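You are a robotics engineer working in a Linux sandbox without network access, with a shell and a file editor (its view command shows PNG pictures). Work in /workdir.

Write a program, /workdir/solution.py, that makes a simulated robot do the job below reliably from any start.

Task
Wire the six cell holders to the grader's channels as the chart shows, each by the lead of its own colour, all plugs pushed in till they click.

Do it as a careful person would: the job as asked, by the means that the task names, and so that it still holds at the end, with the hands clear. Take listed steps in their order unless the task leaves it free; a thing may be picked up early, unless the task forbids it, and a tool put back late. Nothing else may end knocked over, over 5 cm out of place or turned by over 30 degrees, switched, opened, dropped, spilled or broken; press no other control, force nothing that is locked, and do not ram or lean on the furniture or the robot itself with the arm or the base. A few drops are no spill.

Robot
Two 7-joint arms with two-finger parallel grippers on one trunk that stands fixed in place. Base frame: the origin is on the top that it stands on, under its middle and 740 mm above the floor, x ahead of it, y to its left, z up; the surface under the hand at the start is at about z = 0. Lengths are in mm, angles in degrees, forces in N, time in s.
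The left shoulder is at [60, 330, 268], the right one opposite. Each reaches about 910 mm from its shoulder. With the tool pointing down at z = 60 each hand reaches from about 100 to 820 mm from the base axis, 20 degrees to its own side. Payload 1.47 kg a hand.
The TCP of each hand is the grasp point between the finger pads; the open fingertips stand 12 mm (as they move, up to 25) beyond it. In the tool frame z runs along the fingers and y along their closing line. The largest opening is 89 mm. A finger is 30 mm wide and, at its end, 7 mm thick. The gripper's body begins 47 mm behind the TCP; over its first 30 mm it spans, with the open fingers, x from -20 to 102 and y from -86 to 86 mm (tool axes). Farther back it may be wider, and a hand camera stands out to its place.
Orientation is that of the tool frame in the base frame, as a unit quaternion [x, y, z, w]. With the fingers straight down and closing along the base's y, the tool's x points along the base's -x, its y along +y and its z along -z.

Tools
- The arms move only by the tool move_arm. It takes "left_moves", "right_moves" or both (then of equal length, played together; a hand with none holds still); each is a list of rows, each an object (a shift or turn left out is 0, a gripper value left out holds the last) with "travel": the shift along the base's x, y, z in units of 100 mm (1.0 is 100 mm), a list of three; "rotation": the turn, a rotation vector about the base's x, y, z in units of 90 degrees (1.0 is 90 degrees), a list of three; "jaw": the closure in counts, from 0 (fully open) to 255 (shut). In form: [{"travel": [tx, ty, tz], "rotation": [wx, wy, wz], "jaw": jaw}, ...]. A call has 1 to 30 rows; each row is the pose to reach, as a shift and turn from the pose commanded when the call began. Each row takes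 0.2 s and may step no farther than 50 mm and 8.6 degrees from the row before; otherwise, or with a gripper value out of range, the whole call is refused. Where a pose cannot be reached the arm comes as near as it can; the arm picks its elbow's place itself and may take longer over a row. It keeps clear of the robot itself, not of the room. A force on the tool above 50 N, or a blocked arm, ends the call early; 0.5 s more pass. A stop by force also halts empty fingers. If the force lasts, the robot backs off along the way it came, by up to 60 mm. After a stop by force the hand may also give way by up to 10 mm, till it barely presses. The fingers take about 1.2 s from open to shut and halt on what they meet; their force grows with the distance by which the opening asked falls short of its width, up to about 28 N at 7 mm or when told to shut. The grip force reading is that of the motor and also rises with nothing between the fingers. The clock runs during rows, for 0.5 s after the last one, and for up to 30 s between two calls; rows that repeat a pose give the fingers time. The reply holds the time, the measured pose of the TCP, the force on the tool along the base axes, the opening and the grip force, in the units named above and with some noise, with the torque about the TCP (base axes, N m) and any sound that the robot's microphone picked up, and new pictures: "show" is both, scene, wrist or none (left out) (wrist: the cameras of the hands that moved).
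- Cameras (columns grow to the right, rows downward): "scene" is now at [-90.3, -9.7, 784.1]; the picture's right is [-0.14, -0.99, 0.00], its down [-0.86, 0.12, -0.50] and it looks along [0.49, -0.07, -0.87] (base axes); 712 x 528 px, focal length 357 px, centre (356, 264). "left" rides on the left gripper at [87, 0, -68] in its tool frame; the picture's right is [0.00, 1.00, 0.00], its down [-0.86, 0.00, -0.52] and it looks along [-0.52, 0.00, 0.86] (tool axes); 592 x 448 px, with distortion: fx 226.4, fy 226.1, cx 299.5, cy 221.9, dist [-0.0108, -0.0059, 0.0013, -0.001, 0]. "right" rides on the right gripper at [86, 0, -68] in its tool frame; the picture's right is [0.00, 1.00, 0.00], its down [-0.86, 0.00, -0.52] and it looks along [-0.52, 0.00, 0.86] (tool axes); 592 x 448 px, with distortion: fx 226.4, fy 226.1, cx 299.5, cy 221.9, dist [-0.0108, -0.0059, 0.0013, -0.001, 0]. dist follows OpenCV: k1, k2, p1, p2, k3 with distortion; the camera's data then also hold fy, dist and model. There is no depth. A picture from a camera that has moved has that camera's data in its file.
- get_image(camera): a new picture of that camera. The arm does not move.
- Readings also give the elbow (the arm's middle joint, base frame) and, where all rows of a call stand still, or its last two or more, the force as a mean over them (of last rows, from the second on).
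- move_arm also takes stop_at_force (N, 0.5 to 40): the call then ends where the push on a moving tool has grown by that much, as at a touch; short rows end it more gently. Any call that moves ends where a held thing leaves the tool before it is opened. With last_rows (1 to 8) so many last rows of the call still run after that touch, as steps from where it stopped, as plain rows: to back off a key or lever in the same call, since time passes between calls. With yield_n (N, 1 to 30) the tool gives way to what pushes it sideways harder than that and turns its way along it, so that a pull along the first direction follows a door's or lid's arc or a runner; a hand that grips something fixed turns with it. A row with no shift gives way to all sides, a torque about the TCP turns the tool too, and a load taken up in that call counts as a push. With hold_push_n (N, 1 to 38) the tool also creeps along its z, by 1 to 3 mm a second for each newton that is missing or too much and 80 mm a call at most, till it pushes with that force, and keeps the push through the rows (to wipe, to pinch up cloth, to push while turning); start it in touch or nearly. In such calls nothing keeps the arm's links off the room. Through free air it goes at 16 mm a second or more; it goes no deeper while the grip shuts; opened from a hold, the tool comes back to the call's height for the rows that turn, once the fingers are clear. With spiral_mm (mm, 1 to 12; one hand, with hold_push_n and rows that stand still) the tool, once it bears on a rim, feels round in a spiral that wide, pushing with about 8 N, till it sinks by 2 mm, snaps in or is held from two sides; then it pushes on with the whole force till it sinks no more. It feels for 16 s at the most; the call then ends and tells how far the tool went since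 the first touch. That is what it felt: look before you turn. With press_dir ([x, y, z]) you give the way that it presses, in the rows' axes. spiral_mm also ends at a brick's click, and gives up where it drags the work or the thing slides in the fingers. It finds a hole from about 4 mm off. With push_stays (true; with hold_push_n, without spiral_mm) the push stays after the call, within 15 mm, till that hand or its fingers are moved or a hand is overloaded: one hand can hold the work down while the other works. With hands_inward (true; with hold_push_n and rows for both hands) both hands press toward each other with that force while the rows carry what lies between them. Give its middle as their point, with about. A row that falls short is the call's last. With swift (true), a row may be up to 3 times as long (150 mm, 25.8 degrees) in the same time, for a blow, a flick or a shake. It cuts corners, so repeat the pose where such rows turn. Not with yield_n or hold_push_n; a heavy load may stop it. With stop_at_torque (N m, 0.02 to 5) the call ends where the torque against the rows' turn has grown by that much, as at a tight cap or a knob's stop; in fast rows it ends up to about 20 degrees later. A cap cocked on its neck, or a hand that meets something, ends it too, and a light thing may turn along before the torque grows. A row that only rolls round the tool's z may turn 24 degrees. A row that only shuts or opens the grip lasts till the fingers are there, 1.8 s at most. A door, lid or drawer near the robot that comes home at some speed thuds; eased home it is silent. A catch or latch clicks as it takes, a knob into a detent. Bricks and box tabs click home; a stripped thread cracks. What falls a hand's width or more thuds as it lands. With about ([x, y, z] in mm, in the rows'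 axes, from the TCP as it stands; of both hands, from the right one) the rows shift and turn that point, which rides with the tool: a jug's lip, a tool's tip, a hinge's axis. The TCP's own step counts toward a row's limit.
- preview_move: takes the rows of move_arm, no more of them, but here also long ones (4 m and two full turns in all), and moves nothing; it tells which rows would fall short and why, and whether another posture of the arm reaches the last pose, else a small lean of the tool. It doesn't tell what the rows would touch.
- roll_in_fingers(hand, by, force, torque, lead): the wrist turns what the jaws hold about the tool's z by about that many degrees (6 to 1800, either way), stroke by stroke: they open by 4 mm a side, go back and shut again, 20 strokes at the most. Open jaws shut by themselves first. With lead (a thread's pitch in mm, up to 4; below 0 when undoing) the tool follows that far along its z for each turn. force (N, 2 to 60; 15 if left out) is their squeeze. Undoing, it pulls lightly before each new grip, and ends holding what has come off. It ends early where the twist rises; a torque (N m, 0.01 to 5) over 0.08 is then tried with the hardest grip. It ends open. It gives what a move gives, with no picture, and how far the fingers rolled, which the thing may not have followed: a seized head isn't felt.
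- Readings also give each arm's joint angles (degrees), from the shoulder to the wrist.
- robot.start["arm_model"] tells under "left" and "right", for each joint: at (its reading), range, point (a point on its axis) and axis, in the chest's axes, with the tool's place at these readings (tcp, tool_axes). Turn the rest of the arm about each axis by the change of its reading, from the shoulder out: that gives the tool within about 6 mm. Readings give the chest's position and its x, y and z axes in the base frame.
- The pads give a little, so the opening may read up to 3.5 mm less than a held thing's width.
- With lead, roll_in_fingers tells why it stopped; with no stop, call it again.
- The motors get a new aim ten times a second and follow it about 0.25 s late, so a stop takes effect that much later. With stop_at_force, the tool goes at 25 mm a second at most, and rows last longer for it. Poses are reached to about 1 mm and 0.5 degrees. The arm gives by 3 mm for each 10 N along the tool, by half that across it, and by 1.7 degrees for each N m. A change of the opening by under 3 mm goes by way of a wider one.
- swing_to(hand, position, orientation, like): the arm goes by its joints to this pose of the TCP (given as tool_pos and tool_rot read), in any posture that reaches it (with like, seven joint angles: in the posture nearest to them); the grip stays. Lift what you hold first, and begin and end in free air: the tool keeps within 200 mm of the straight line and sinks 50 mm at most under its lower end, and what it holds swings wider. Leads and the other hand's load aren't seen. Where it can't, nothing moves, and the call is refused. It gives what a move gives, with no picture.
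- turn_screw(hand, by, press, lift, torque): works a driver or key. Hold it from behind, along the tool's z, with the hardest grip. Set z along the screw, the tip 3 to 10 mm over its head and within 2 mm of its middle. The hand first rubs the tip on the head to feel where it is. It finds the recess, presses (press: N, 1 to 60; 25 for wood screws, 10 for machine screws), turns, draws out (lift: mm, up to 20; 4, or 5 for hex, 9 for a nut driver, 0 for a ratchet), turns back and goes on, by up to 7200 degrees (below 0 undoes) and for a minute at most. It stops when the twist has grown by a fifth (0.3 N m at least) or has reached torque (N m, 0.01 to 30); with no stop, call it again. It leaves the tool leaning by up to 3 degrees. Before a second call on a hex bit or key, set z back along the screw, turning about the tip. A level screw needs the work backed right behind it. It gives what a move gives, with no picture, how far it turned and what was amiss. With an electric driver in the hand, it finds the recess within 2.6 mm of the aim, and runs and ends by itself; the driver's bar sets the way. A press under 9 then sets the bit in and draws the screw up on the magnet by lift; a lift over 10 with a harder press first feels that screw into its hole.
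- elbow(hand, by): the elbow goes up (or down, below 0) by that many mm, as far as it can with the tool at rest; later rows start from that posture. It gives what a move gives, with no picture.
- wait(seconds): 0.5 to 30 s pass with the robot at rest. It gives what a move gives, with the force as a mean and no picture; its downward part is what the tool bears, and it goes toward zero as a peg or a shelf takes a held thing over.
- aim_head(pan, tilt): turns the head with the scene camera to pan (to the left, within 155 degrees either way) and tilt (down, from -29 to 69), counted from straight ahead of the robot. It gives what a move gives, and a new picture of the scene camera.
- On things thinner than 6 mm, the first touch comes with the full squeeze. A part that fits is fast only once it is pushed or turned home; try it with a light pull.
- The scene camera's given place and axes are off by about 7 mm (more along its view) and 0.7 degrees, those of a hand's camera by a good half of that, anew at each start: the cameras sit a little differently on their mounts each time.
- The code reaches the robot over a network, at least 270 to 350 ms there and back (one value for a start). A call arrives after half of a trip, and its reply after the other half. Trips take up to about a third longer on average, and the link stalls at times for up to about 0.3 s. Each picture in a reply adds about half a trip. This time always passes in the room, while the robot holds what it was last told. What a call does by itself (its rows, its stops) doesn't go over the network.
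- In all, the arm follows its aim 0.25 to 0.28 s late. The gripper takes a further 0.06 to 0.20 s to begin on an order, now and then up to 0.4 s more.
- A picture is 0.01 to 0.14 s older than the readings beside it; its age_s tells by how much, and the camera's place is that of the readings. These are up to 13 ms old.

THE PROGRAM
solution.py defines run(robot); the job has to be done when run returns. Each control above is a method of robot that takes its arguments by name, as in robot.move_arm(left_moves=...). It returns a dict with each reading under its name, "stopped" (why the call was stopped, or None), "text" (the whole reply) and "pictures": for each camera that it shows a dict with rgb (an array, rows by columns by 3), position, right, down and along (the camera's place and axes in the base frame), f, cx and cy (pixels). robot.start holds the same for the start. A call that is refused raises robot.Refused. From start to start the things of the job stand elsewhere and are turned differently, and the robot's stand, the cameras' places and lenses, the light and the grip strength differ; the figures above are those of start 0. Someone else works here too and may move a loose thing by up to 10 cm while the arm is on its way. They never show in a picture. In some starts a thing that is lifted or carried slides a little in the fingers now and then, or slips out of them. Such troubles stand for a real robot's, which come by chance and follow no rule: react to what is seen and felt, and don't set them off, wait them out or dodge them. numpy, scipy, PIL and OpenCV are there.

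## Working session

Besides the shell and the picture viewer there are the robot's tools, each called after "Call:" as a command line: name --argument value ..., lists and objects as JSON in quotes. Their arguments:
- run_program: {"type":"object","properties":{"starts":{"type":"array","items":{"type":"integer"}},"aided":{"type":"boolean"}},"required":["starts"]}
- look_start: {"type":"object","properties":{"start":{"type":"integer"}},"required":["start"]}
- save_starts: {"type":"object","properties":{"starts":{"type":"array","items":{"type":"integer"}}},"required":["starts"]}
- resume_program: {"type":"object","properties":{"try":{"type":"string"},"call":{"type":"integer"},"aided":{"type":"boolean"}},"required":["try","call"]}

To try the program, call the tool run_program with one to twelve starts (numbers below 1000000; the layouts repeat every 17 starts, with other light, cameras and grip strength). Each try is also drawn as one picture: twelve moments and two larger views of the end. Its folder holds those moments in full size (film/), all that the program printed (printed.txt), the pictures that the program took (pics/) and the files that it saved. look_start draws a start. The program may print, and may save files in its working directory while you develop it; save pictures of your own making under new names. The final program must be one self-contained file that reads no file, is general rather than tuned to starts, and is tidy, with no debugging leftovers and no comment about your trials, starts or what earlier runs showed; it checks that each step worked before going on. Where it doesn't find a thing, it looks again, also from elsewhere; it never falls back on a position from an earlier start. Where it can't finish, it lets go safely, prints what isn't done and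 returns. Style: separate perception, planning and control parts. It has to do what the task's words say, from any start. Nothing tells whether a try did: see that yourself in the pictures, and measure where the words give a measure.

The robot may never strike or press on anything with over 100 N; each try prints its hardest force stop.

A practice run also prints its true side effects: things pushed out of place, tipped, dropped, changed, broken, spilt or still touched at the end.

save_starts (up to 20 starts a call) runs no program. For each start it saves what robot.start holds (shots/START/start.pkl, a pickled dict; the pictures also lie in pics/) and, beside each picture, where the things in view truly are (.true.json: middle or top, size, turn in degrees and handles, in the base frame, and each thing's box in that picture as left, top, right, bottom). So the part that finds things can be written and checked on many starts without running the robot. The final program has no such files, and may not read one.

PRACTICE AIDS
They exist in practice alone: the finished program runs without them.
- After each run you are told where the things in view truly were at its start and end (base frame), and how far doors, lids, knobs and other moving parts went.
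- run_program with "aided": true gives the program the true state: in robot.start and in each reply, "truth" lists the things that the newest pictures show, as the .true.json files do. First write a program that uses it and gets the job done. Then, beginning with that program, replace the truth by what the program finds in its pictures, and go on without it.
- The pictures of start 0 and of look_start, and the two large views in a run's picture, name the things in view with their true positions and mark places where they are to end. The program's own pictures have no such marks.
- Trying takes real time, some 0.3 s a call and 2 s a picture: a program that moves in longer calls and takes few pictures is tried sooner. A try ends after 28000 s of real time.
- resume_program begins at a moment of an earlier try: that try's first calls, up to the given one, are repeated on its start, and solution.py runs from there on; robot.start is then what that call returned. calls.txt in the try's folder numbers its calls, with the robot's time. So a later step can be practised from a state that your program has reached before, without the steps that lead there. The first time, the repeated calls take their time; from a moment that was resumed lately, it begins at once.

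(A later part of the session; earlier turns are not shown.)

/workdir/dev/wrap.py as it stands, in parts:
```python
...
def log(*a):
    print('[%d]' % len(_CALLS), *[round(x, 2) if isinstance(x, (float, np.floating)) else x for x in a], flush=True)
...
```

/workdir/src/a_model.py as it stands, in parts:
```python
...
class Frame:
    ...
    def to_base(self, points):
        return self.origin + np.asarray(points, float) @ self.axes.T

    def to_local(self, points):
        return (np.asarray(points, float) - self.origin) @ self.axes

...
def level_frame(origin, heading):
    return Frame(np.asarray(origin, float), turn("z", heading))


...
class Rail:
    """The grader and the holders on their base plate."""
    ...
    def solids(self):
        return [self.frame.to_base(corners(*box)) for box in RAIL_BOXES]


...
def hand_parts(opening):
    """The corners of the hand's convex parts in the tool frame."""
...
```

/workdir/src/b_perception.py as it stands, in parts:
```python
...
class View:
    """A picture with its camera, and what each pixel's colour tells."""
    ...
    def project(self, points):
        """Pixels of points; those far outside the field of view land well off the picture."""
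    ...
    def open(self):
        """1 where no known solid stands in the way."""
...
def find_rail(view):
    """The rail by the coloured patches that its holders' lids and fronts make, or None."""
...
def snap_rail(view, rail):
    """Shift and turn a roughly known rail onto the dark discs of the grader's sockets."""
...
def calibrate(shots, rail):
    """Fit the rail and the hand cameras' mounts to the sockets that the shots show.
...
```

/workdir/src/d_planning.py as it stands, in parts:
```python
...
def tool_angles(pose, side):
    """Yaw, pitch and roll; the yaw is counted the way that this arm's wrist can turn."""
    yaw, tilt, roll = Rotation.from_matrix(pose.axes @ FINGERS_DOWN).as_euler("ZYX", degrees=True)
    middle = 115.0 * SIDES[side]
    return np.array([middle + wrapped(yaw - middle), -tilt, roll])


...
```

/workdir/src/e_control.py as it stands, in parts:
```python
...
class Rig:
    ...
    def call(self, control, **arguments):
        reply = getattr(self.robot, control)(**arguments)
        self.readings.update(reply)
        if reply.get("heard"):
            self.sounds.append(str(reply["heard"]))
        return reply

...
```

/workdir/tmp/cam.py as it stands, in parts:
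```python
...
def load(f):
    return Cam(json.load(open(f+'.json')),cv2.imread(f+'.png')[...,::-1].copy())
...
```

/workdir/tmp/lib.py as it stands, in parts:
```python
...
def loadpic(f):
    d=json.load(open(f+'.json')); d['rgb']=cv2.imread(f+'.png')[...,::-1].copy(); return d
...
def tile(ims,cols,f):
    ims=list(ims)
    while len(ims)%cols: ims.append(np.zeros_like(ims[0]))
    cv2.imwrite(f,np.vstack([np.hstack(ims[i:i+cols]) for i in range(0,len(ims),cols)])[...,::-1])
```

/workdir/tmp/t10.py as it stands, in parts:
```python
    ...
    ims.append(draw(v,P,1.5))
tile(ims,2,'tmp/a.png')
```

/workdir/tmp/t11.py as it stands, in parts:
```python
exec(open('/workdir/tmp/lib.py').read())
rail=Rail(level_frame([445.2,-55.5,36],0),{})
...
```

```bash
cd /workdir; sed 's/np.int64//g; s/the force on the tool changed by as much as was asked.*//' runs/009_start0/printed.txt | cut -c1-260 | grep -v "^\[[0-9]*\] plugs" | head -150
```

```text
[16] calibrated [445.5 -55.2  36.4] 0.04 {'left': array([-2.6, -0.4,  4.3, -0.5, -0. ,  0.1]), 'right': array([-1.2, -3. , -9.4, -0.2, -0.1,  0.4])} {'left': 40, 'right': 44} [[-0.2 -0.1 -0.   0.1  0.2  0.1  0.1  0.1  0.  -0.3 -0.  -0.1]
 [ 0.3 -0.1  0.  -0.1 -0.1 -0.1 -0.1  0.   0.1  0.  -0.   0.1]
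 [-0.1  0.3  0.   0.1  0.  -0.   0.   0.  -0.   0.1 -0.2 -0.2]]
[17] task red [357.8 -56.2   6.9] -105.0 left False 0 socket 0 cost 87.72
[20] close look [358.5 -56.4   6.9] -105.0 0.99 0.62 False False
[23] gripped 12.5 [-0.9 -0.9 -0.4] [-3.7  0.6 19.5]
[25] held 13.1 [-0.   0.  -7.8] [  0. -24.  -0.] 0.48 0.66
[29] pushed [ 0.7 -0.4  8.5] ['snap'] stopped in row 15 (left hand): it sank and bears again, or is held from two sides; the commanded pose is now the measured one 12.6
[32] task yellow [ 416.3 -141.7    6.9] 87.0 left False -23 socket 5 cost 116.06
[33] close look [ 416.  -142.     6.9] 87.0 0.93 0.51 False False
[36] gripped 13.6 [-0.6 -0.1  0.7] [-4.9 -0.4 25.4]
[37] STOPPED stopped in row 18 (left hand): the held thing left the tool; the commanded pose is now the measured one
[37] lost 0.0
[39] task red [319.3 -46.7   6.9] -105.0 left False 0 socket 4 cost 144.75
[41] close look [319.9 -47.    6.9] -105.0 0.99 0.56 False False
[46] gripped 13.2 [ 0.7  0.6 -0.9] [-5.7 -1.1 19. ]
[48] held 13.2 [ 0.   0.  -0.3] [-0.  3.  0.] 0.46 0.47
[52] pushed [0. 0. 1.] ['snap'] stopped in row 15 (left hand): it sank and bears again, or is held from two sides; the commanded pose is now the measured one 12.7
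[55] task yellow [361.  -61.3   6.9] 66.0 left False 0 socket 5 cost 109.44
[56] close look [361.3 -61.    6.9] 69.0 0.98 0.49 False False
[61] gripped 13.2 [-0.3 -0.  -0.4] [-4.9 -0.1 19.6]
[62] held 13.2 [-0.  -0.  -0.6] [-0.  6.  0.] 0.48 0.46
[65] pushed [-0.7  0.   1.5] ['snap'] stopped in row 15 (left hand): it sank and bears again, or is held from two sides; the commanded pose is now the measured one 13.2
[68] task green [311.2  39.5   6.9] -75.0 right False 0 socket 7 cost 134.18
[70] close look [311.5  40.7   6.9] -75.0 0.99 0.55 False False
[74] gripped 13.4 [-0.4  0.   0.4] [-5.3  0.2 20.7]
[75] held plug not seen 13.4
[77] STOPPED stopped in row 4 (right hand): 
[79] task green [330.7 -41.5   6.9] 0.0 left False 0 socket 7 cost 114.73
[81] close look [331.3 -41.3   6.9] 0.0 0.99 0.64 False False
[85] gripped 12.7 [ 0.2 -0.   0.8] [-4.8 -0.2 20.6]
[86] held plug not seen 12.7
[88] STOPPED stopped in row 4 (left hand): 
[90] task green [344.4   1.2   6.9] 9.0 right False 0 socket 10 cost 101.05
[92] close look [344.4   1.2   6.9] 9.0 0.99 0.55 False False
[96] gripped 12.9 [ 0.6 -0.4  0.1] [-4.3  0.2 20.2]
[97] held plug not seen 12.9
[99] STOPPED stopped in row 3 (right hand): 
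[101] task white [ 342.  -226.4    6.9] 81.0 right True 0 socket 3 cost 138.09
[102] close look [ 341.8 -225.8    6.9] 81.0 0.96 0.61 True False
[107] gripped 13.2 [-0.4  0.9 -0.1] [ 4.2  0.4 22.9]
[108] held plug not seen 13.2
[110] STOPPED stopped in row 3 (right hand): 
[113] task white [347.3  16.5   6.9] 24.0 left False 0 socket 3 cost 98.17
[115] close look [347.6  16.4   6.9] 24.0 0.97 0.62 False False
[119] gripped 12.5 [1.3 0.8 0.3] [-3.4 -0.1 20.2]
[120] held plug not seen 13.3
[122] STOPPED stopped in row 4 (left hand): 
[124] task white [345.8  63.7   6.9] 27.0 left False 0 socket 3 cost 99.55
[125] close look [346.   64.2   6.9] 27.0 0.97 0.66 False False
[128] gripped 12.9 [ 0.1 -0.3  0.2] [-5.3  0.3 20.2]
[129] held plug not seen 12.9
[131] STOPPED stopped in row 3 (left hand): 
[133] task yellow [ 357.3 -102.1    6.9] 60.0 right True 0 socket 9 cost 122.73
[135] close look [ 359.8 -100.6    6.9] 75.0 0.93 0.76 True False
[139] gripped 13.3 [ 1.1 -0.4 -0.1] [ 4.9 -1.4 22.6]
[140] HEARD pop
[140] held plug not seen 13.3
[142] STOPPED stopped in row 4 (right hand): 
[145] task white [ 298.6 -161.7    6.9] -138.0 left False 0 socket 1 cost 176.92
[148] close look [ 298.  -162.5    6.9] -141.0 0.95 0.68 True False
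[151] gripped 12.9 [ 0.4  0.4 -0. ] [-5.5 -0.2 22. ]
[153] held plug not seen 12.9
[155] STOPPED stopped in row 4 (left hand): 
[157] task white [330.9 111.7   6.9] -3.0 left False 0 socket 1 cost 114.51
[158] close look [331.3 111.6   6.9] 0.0 0.95 0.6 False False
[161] gripped 12.9 [ 0.7 -0.3  0.5] [-4.3  0.3 20.3]
[162] held plug not seen 12.9
[166] task white [329.1 169.5   6.9] 6.0 left False 0 socket 1 cost 141.23
[167] close look [329.5 170.    6.9] 9.0 0.96 0.61 False False
[170] gripped 13.3 [ 0.3 -0.2 -0.9] [-4.9  0.2 19.6]
[171] held plug not seen 13.3
[175] task yellow [339.4  56.3   6.9] 12.0 right False 0 socket 9 cost 135.98
[177] close look [343.4  57.5   6.9] 30.0 0.97 0.45 True False
[178] task purple [262.  -52.2   6.9] 126.0 right False 0.1 socket 11 cost 213.49
[180] close look [262.9 -51.3   6.9] 126.0 0.96 0.62 True False
[184] gripped 13.0 [-0.7 -0.1  1.4] [-4.7 -0.3 24.3]
[186] held plug not seen 13.1
[188] STOPPED stopped in row 4 (right hand): 
[190] task purple [ 355.9 -147.7    6.9] 45.0 right True 0 socket 11 cost 124.14
[191] close look [ 347.2 -151.4    6.9] 30.0 0.9 0.95 True True
[196] gripped 12.9 [-0.1 -0.1 -0.2] [ 4.9 -0.1 22.6]
[197] held 12.9 [0. 0. 3.] [ -0. -24.   0.] 0.51 0.84
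[200] pushed [-6.1  1.   6.2] [] stopped in row 15 (right hand): it sank and bears again, or is held from two sides; the commanded pose is now the measured one 13.5
[206] task purple [ 236.5 -236.6    6.9] 0.0 right False 0 socket 8 cost 239.11
[207] close look [ 238.5 -235.9    6.9] -6.0 0.95 0.29 True True
[211] gripped 13.4 [-0.9  1.3 -0.6] [-5.9 -1.6 22.1]
[212] held plug not seen 13.4
[214] STOPPED stopped in row 4 (right hand): 
[216] task purple [222.  -76.    6.9] 153.0 right False 0 socket 11 cost 253.52
[218] close look [222.  -75.5   6.9] 153.0 0.96 0.68 True False
[223] gripped 12.8 [ 0.3 -0.3  0.9] [-5.3 -0.6 23.6]
[225] held plug not seen 13.3
[227] STOPPED stopped in row 3 (right hand): 
[229] task blue [172.7  38.9   6.9] -114.0 left False 0 socket 2 cost 272.74
[232] close look [171.9  38.5   6.9] -114.0 0.99 0.58 False False
[236] gripped 13.3 [-0.4  1.1 -0. ] [-5.8  1.  19.9]
[238] held 13.3 [ 0.   0.  -7.8] [ -0. -24.  -0.] 0.45 0.69
[242] pushed [-9.4 -1.6 -0.5] [] None 13.0
[245] STOPPED stopped in row 3 (left hand): 
[247] task blue [273.7 150.6   6.9] -9.0 left False 0 socket 6 cost 196.61
[248] close look [272.8 151.2   6.9] -21.0 0.95 0.91 True False
[252] gripped 13.3 [ 0.9  1.2 -0. ] [-4.9 -1.5 22.4]
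[253] held plug not seen 12.7
[255] STOPPED stopped in row 4 (left hand): 
[257] task purple [ 360.5 -249.1    6.9] 36.0 right True 0 socket 11 cost 89.65
[259] close look [ 348.8 -248.4    6.9] 9.0 0.96 0.7 False False
[263] gripped 13.1 [0.9 0.4 0.2] [ 3.9  0.  20.2]
[264] held plug not seen 13.1
[266] STOPPED stopped in row 4 (right hand): 
[269] task purple [ 325.2 -307.3    6.9] 0.0 right False 0 socket 8 cost 120.4
[270] close look [ 326.4 -307.3    6.9] -9.0 0.88 0.43 False False
[274] gripped 13.1 [-0.4  1.  -0.2] [-5.5 -1.1 19.9]
[275] held plug not seen 13.1
[279] task purple [341.4 -53.8   6.9] 0.0 right False 0 socket 8 cost 134.11
[280] close look [342.3 -53.5   6.9] 0.0 0.96 0.6 True False
[284] gripped 13.4 [0.6 1.2 0.1] [-4.4 -1.4 22.6]
[285] held 13.4 [0.  0.  7.3] [-0. 24. -0.] 0.36 0.58
[289] pushed [ 0.4  0.4 -3.6] [] stopped in row 15 (right hand): it sank and bears again, or is held from two sides; the commanded pose is now the measured one 12.9
[294] task purple [ 347.4 -279.     6.9] 9.0 right False 0 socket 11 cost 98.17
[295] close look [ 348.8 -279.4    6.9] -6.0 0.85 0.41 False False
[298] gripped 12.6 [1.1 0.  0.1] [-3.7 -0.1 20.2]
[299] held plug not seen 12.6
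[301] STOPPED stopped in row 4 (right hand): 
[303] task white [300.8  50.1   6.9] 177.0 left False 0 socket 1 cost 199.63
[306] close look [298.7  47.5   6.9] -171.0 0.98 0.79 True True
[310] gripped 13.2 [ 0.3  0.3 -0.4] [-5.6 -0.2 22.1]
[312] held plug not seen 13.2
[314] STOPPED stopped in row 3 (left hand): 
[316] task purple [ 344.8 -175.2    6.9] 0.0 right False 0 socket 8 cost 230.73
[318] close look [ 346.1 -174.3    6.9] -3.0 0.82 0.33 True False
[321] gripped 13.4 [ 0.2 -1.4 -0.6] [-4.8  1.2 22. ]
[322] held plug not seen 13.4
[324] STOPPED stopped in row 3 (right hand): 
[326] task purple [344.6 -55.8   6.9] 3.0 right False 0 socket 11 cost 200.83
[327] close look [347.  -55.2   6.9] 3.0 0.76 0.33 False False
[331] gripped 13.0 [-0.5 -0.5 -0.2] [-5.6  0.4 19.7]
[332] held plug not seen 13.0
[334] STOPPED stopped in row 4 (right hand): 
[336] task white [324.4 103.5   6.9] 6.0 left False 0 socket 3 cost 220.96
[338] close look [324.4 103.7   6.9] 6.0 0.99 0.64 True False
[341] gripped 13.3 [-0.3  0.6  0.2] [-5.4 -0.7 22.9]
[342] held plug not seen 13.3
[344] STOPPED stopped in row 3 (left hand): 
[346] task white [343.5 -44.7   6.9] 12.0 left False 0 socket 1 cost 157.0
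[347] close look [343.7 -45.1   6.9] 9.0 0.97 0.6 True False
[352] gripped 13.4 [ 0.7 -0.1 -0.1] [-4.4  0.2 22.6]
[353] held plug not seen 13.4
[355] STOPPED stopped in row 3 (left hand): 
[357] task white [255.9  34.4   6.9] 141.0 left False 0 socket 1 cost 214.54
```

View /workdir/runs/009_start0/film.png

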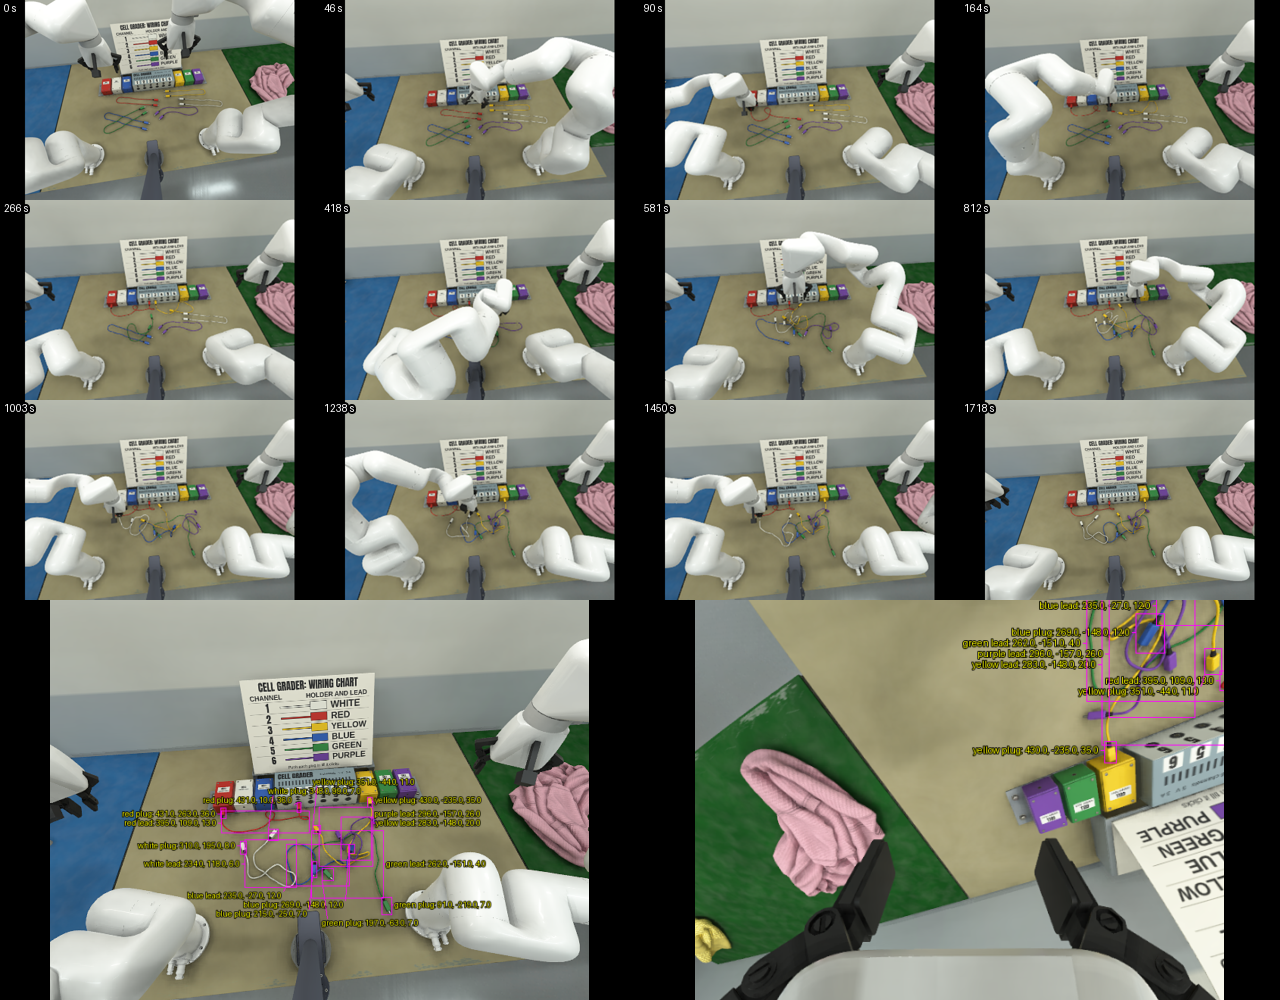

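```bash
cd /workdir; ls runs/009_start0/pics | head -12; du -sh runs/009_start0; cat >> tmp/lib.py <<'E'
class RunLog:
    def __init__(s,d):
        s.d=d if d.startswith('runs') else glob.glob('/workdir/runs/%s*'%d)[0]
        s.start,s.calls=pickle.load(open(s.d+'/log.pkl','rb'))
        s.text=open(s.d+'/printed.txt').read()
        s.files=sorted(glob.glob(s.d+'/pics/*.png'))
        s.pics={}
        for f in s.files:
            j=json.load(open(f[:-4]+'.json'))
            s.pics[(os.path.basename(f)[:-4].split('_')[1],tuple(np.round(j['position'],1)),round(j.get('age_s',0),3))]=f[:-4]
    def reply(s,n): return s.calls[n-1][2]
    def pic(s,n):
        r=s.reply(n); side,p=next(iter(r['pictures'].items()))
        return side,loadpic(s.pics[(side,tuple(np.round(np.array(p['position']).tolist(),1)),round(p.get('age_s',0),3))])
    def pose(s,n,side):
        r=s.reply(n); return Frame(np.array(r[side+'_tool_pos'],float),Rotation.from_quat(r[side+'_tool_rot']).as_matrix())
    def lines(s,pat):
        import re
        return [(int(m.group(1)),m.group(2)) for m in re.finditer(r'^\[(\d+)\] (.*)$',s.text,re.M) if re.match(pat,m.group(2))]
    def calib(s):
        f=s.d+'/calib.pkl'
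        if not os.path.exists(f):
            n=s.lines('calibrated')[0][0]; shots=[]
            for i in range(1,n+1):
                if s.reply(i)['pictures']:
                    side,p=s.pic(i)
                    if side=='scene': rail=find_rail(View(p)); continue
                    shots.append((side,p,[s.pose(i,side).to_base(q) for q in hand_parts(s.reply(i)[side+'_width'])]))
            rail=snap_rail(View(shots[0][1]),rail); rail,m,a=calibrate(shots,rail)
            pickle.dump((rail.frame.origin,rail.frame.heading,rail.holder_colours,rail.offsets,m),open(f,'wb'))
        o,h,c,off,s.mounts=pickle.load(open(f,'rb')); s.rail=Rail(level_frame(o,h),c,off)
    def view(s,n,solids=True):
        side,p=s.pic(n); pose=s.pose(n,side)
        return side,View(p,s.mounts[side],(s.rail.solids()+[pose.to_base(q) for q in hand_parts(s.reply(n)[side+'_width'])]) if solids else ())
E
cat > tmp/t12.py <<'E'
exec(open('/workdir/tmp/lib.py').read())
L=RunLog('009'); L.calib()
tasks=L.lines('task'); grips=L.lines('gripped'); ims=[]
for n,t in L.lines('held')[:32]:
    task=[x for m,x in tasks if m<n][-1].split(); g=[x for m,x in grips if m<n][-1]
    side,v=L.view(n,False); pose=L.pose(n,side)
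    tr=[pose.to_local(x['centre']) for x in L.reply(n).get('truth',[]) if 'plug' in x['name']]
    tr=min(tr,key=np.linalg.norm) if tr else None
    print(n,task[1],side,g[g.rindex('['):],tr if tr is not None and np.linalg.norm(tr)<50 else None)
    c=v.project(pose.to_base([0,0,20]))
    im=cv2.getRectSubPix(v.rgb,(72,110),(float(c[0]),float(c[1])))
    im=cv2.resize(im,None,fx=3,fy=3,interpolation=cv2.INTER_CUBIC)[::-1,::-1].copy()
    cv2.putText(im,str(n),(3,15),0,0.5,(0,255,255),1); ims.append(im)
tile(ims,8,'tmp/a.png')
E
python tmp/t12.py
```

```text
000_left.json
000_left.png
000_right.json
000_right.png
000_scene.json
000_scene.png
004_scene.json
004_scene.png
005_left.json
005_left.png
007_left.json
007_left.png
71M	runs/009_start0
25 red left [-3.7  0.6 19.5] [-3.7  0.3 20.3]
48 red left [-5.7 -1.1 19. ] [-6.  -0.6 19.2]
62 yellow left [-4.9 -0.1 19.6] [-6.   0.  20.4]
75 green right [-5.3  0.2 20.7] [-6.1  0.4 20.9]
86 green left [-4.8 -0.2 20.6] [-4.5  0.3 20.7]
97 green right [-4.3  0.2 20.2] [-4.1  0.4 20. ]
108 white right [ 4.2  0.4 22.9] [ 3.2  0.1 22.8]
120 white left [-3.4 -0.1 20.2] [-3.  -0.5 19.9]
129 white left [-5.3  0.3 20.2] [-4.1 -0.2 20. ]
140 yellow right [ 4.9 -1.4 22.6] [ 6.  -0.2 23.1]
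153 white left [-5.5 -0.2 22. ] [-4.8 -0.1 23.2]
162 white left [-4.3  0.3 20.3] [-2.9  0.2 20.4]
171 white left [-4.9  0.2 19.6] [-3.8 -0.2 18.6]
186 purple right [-4.7 -0.3 24.3] None
197 purple right [ 4.9 -0.1 22.6] None
212 purple right [-5.9 -1.6 22.1] None
225 purple right [-5.3 -0.6 23.6] None
238 blue left [-5.8  1.  19.9] [-5.9  0.1 20.5]
253 blue left [-4.9 -1.5 22.4] [-5.9 -0.  23.7]
264 purple right [ 3.9  0.  20.2] None
275 purple right [-5.5 -1.1 19.9] None
285 purple right [-4.4 -1.4 22.6] None
299 purple right [-3.7 -0.1 20.2] None
312 white left [-5.6 -0.2 22.1] [-4.7  0.4 18.6]
322 purple right [-4.8  1.2 22. ] None
332 purple right [-5.6  0.4 19.7] None
342 white left [-5.4 -0.7 22.9] [-4.7 -0.3 23. ]
353 white left [-4.4  0.2 22.6] [-2.7  0.2 22.5]
365 white left [-4.  -0.1 19.4] [-3.8  0.2 17.5]
376 yellow right [ 4.6 -0.4 23.2] [ 4.2 -0.3 23. ]
387 yellow right [-5.6  0.9 19.7] [-6.2  0.3 19.2]
409 purple right [-4.5  0.3 22.2] None
```

View /workdir/tmp/a.png

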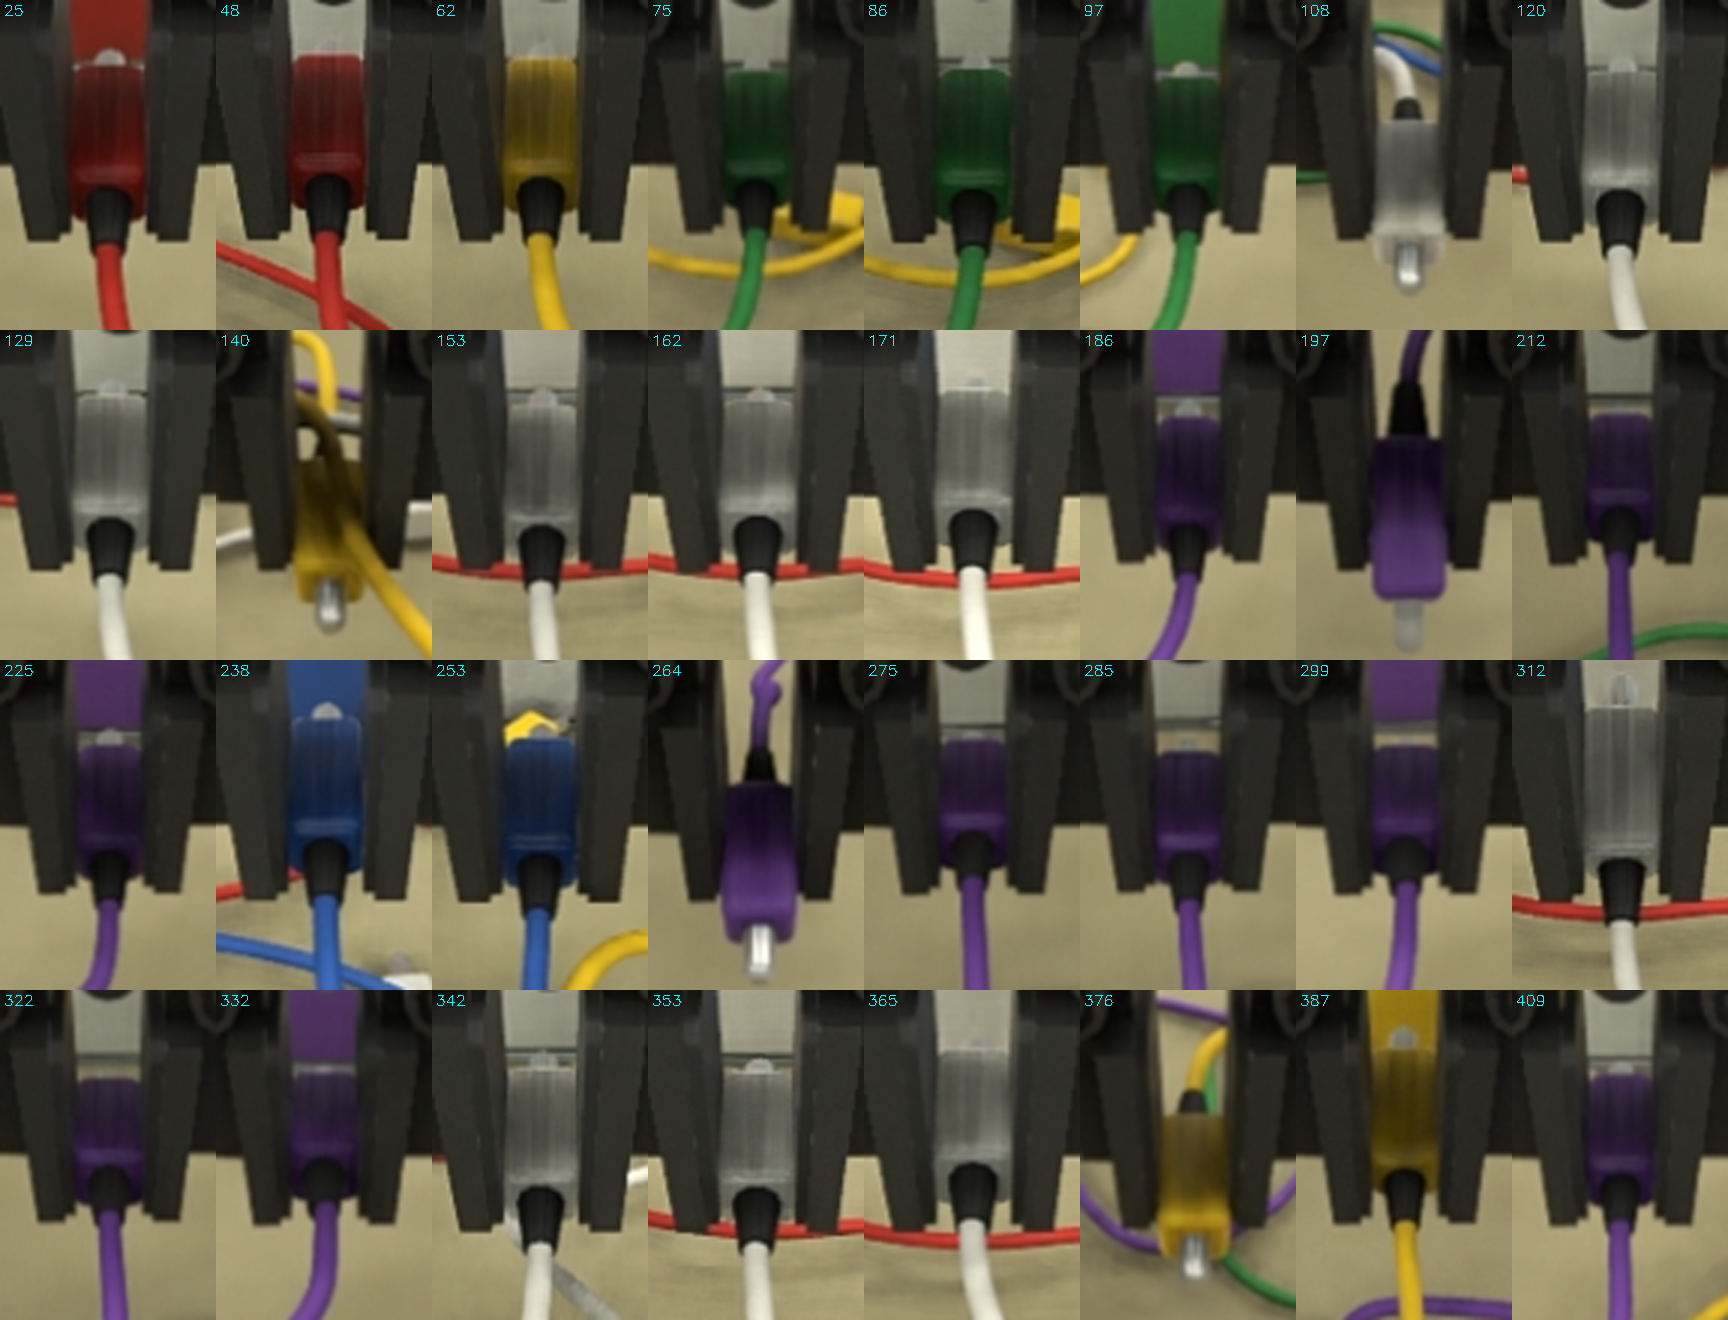

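```bash
cd /workdir; cat > tmp/show.py <<'E'
# show.py RUN out cols scale call...   (call numbers, or a log pattern with :from:to)
exec(open('/workdir/tmp/lib.py').read())
L=RunLog(sys.argv[1]); out,cols,sc=sys.argv[2],int(sys.argv[3]),float(sys.argv[4]); ns=[]
crop=os.environ.get('CROP')
for a in sys.argv[5:]:
    if a.isdigit(): ns.append(int(a))
    else:
        p,i,j=(a.split(':')+['0','999'])[:3]; ns+=[n for n,_ in L.lines(p)][int(i):int(j)]
ims=[]
for n in ns:
    side,p=L.pic(n); im=p['rgb'] if side=='scene' else p['rgb'][::-1,::-1]
    im=cv2.resize(im,(592,448))
    if crop: x0,y0,x1,y1=map(int,crop.split(',')); im=im[y0:y1,x0:x1]
    im=cv2.resize(im,None,fx=sc,fy=sc,interpolation=cv2.INTER_CUBIC if sc>1 else cv2.INTER_AREA)
    cv2.putText(im,'%d %s'%(n,side),(4,16),0,0.55,(0,255,255),2); ims.append(im)
tile(ims,cols,out)
E
CROP=0,130,592,448 python tmp/show.py 009 tmp/a.png 3 1 plugs:0:12; head -80 runs/009_start0/calls.txt | awk '{printf "%s:%s ",$1,$2}'; python - <<'E'
exec(open('/workdir/tmp/lib.py').read())
L=RunLog('009')
for n in list(range(33,39))+list(range(134,142)):
    name,kw,r=L.calls[n-1]; side='left' if 'left_moves' in kw else 'right'
    print(n,side,len(kw[side+'_moves']),r[side+'_tool_pos'],tool_angles(L.pose(n,side),side),r[side+'_width'],r[side+'_force'],r['stopped'],r.get('heard'),[t['centre'] for t in r.get('truth',[]) if t['name']=='yellow plug'])
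print([ (n,t[:60]) for n,t in L.lines('STOPPED.*left the')], L.lines('HEARD'))
E
```

```text
1:3.1 2:6.5 3:8.0 4:13.5 5:16.4 6:19.0 7:22.9 8:25.7 9:28.7 10:32.9 11:37.1 12:39.2 13:41.9 14:46.0 15:48.9 16:51.9 17:57.8 18:62.8 19:67.9 20:72.2 21:74.0 22:75.7 23:77.3 24:82.2 25:87.0 26:89.8 27:91.0 28:92.0 29:106.0 30:107.5 31:108.9 32:112.4 33:118.5 34:120.3 35:122.0 36:123.5 37:127.8 38:129.7 39:131.9 40:138.3 41:142.9 42:144.8 43:145.9 44:147.0 45:148.7 46:150.4 47:155.3 48:160.0 49:162.7 50:163.8 51:164.9 52:168.7 53:170.1 54:171.6 55:174.2 56:179.6 57:181.4 58:182.5 59:183.6 60:185.3 61:186.8 62:190.5 63:193.0 64:194.0 65:197.7 66:199.2 67:200.7 68:203.1 69:208.8 70:213.1 71:214.9 72:215.9 73:217.6 74:219.2 75:223.4 76:226.0 77:228.0 78:229.4 79:231.9 80:237.9 33 left 19 [405.6, -145.1, 80.0] [ 86.9  -0.  -23. ] 19.9 [0.4, -0.2, -0.4] None None [[376.0, -139.0, 7.0], [416.0, -141.0, 7.0]]
34 left 3 [406.4, -147.3, 49.4] [ 86.9  -0.  -23. ] 19.9 [-0.2, -0.3, -0.8] None None [[376.0, -139.0, 7.0], [416.0, -141.0, 7.0]]
35 left 4 [405.5, -146.3, 31.7] [ 86.9  -0.  -23. ] 19.9 [0.2, 0.4, 0.9] None None [[376.0, -139.0, 7.0], [416.0, -141.0, 7.0]]
36 left 1 [405.5, -146.6, 32.0] [ 87.4   0.  -23. ] 13.6 [0.2, -0.7, 0.5] None None [[376.0, -139.0, 7.0], [415.0, -141.0, 7.0]]
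37 left 19 [350.2, -49.5, 85.1] [11.1  0.3 -3.2] 0.0 [0.4, 0.9, -0.3] stopped in row 18 (left hand): the held thing left the tool; the commanded pose is now the measured one None [[375.0, -137.0, 7.0], [361.0, -60.0, 7.0]]
38 left 1 [350.3, -49.3, 85.0] [11.3  0.1 -3.2] 27.8 [0.1, 0.4, 0.0] None None [[375.0, -137.0, 7.0], [361.0, -60.0, 7.0]]
134 left 14 [288.3, 471.3, 319.8] [25.2 -0.2 -0.4] 88.5 [-1.3, 0.4, -0.3] None None [[359.0, -100.0, 7.0], [431.0, -34.0, 37.0]]
135 right 16 [355.0, -104.9, 77.1] [-120.3   -0.1    0.1] 27.3 [0.7, 0.6, -1.3] None None [[359.0, -100.0, 7.0], [431.0, -34.0, 37.0]]
136 right 5 [357.1, -107.1, 48.0] [-104.7    0.    -0.2] 27.3 [-0.1, 1.1, -0.6] None None [[359.0, -100.0, 7.0], [431.0, -34.0, 37.0]]
137 right 1 [358.7, -104.8, 47.2] [-104.7    0.    -0.2] 27.3 [0.1, -0.1, -0.2] None None [[359.0, -100.0, 7.0], [431.0, -34.0, 37.0]]
138 right 4 [359.7, -105.7, 29.5] [-105.3   -0.     0.3] 27.3 [0.2, 0.0, 0.6] None None [[359.0, -100.0, 7.0], [431.0, -34.0, 37.0]]
139 right 1 [359.6, -105.8, 29.6] [-105.3   -0.     0.3] 13.3 [0.5, 0.6, 0.9] None None [[361.0, -101.0, 7.0], [431.0, -34.0, 37.0]]
140 right 15 [341.2, -235.2, 85.1] [-180.     0.5    0. ] 13.3 [0.2, 0.4, 0.5] None pop [[347.0, -235.0, 62.0], [428.0, -99.0, 9.0]]
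141 right 14 [339.3, 65.7, 42.5] [-179.9   -0.2   -0.2] 13.3 [-0.3, 0.8, -0.1] None None [[345.0, 66.0, 20.0], [429.0, -65.0, 7.0]]
[(37, 'STOPPED stopped in row 18 (left hand): the held thing left t'), (645, 'STOPPED stopped in row 1 (left hand): the held thing left th')] [(140, 'HEARD pop')]
```

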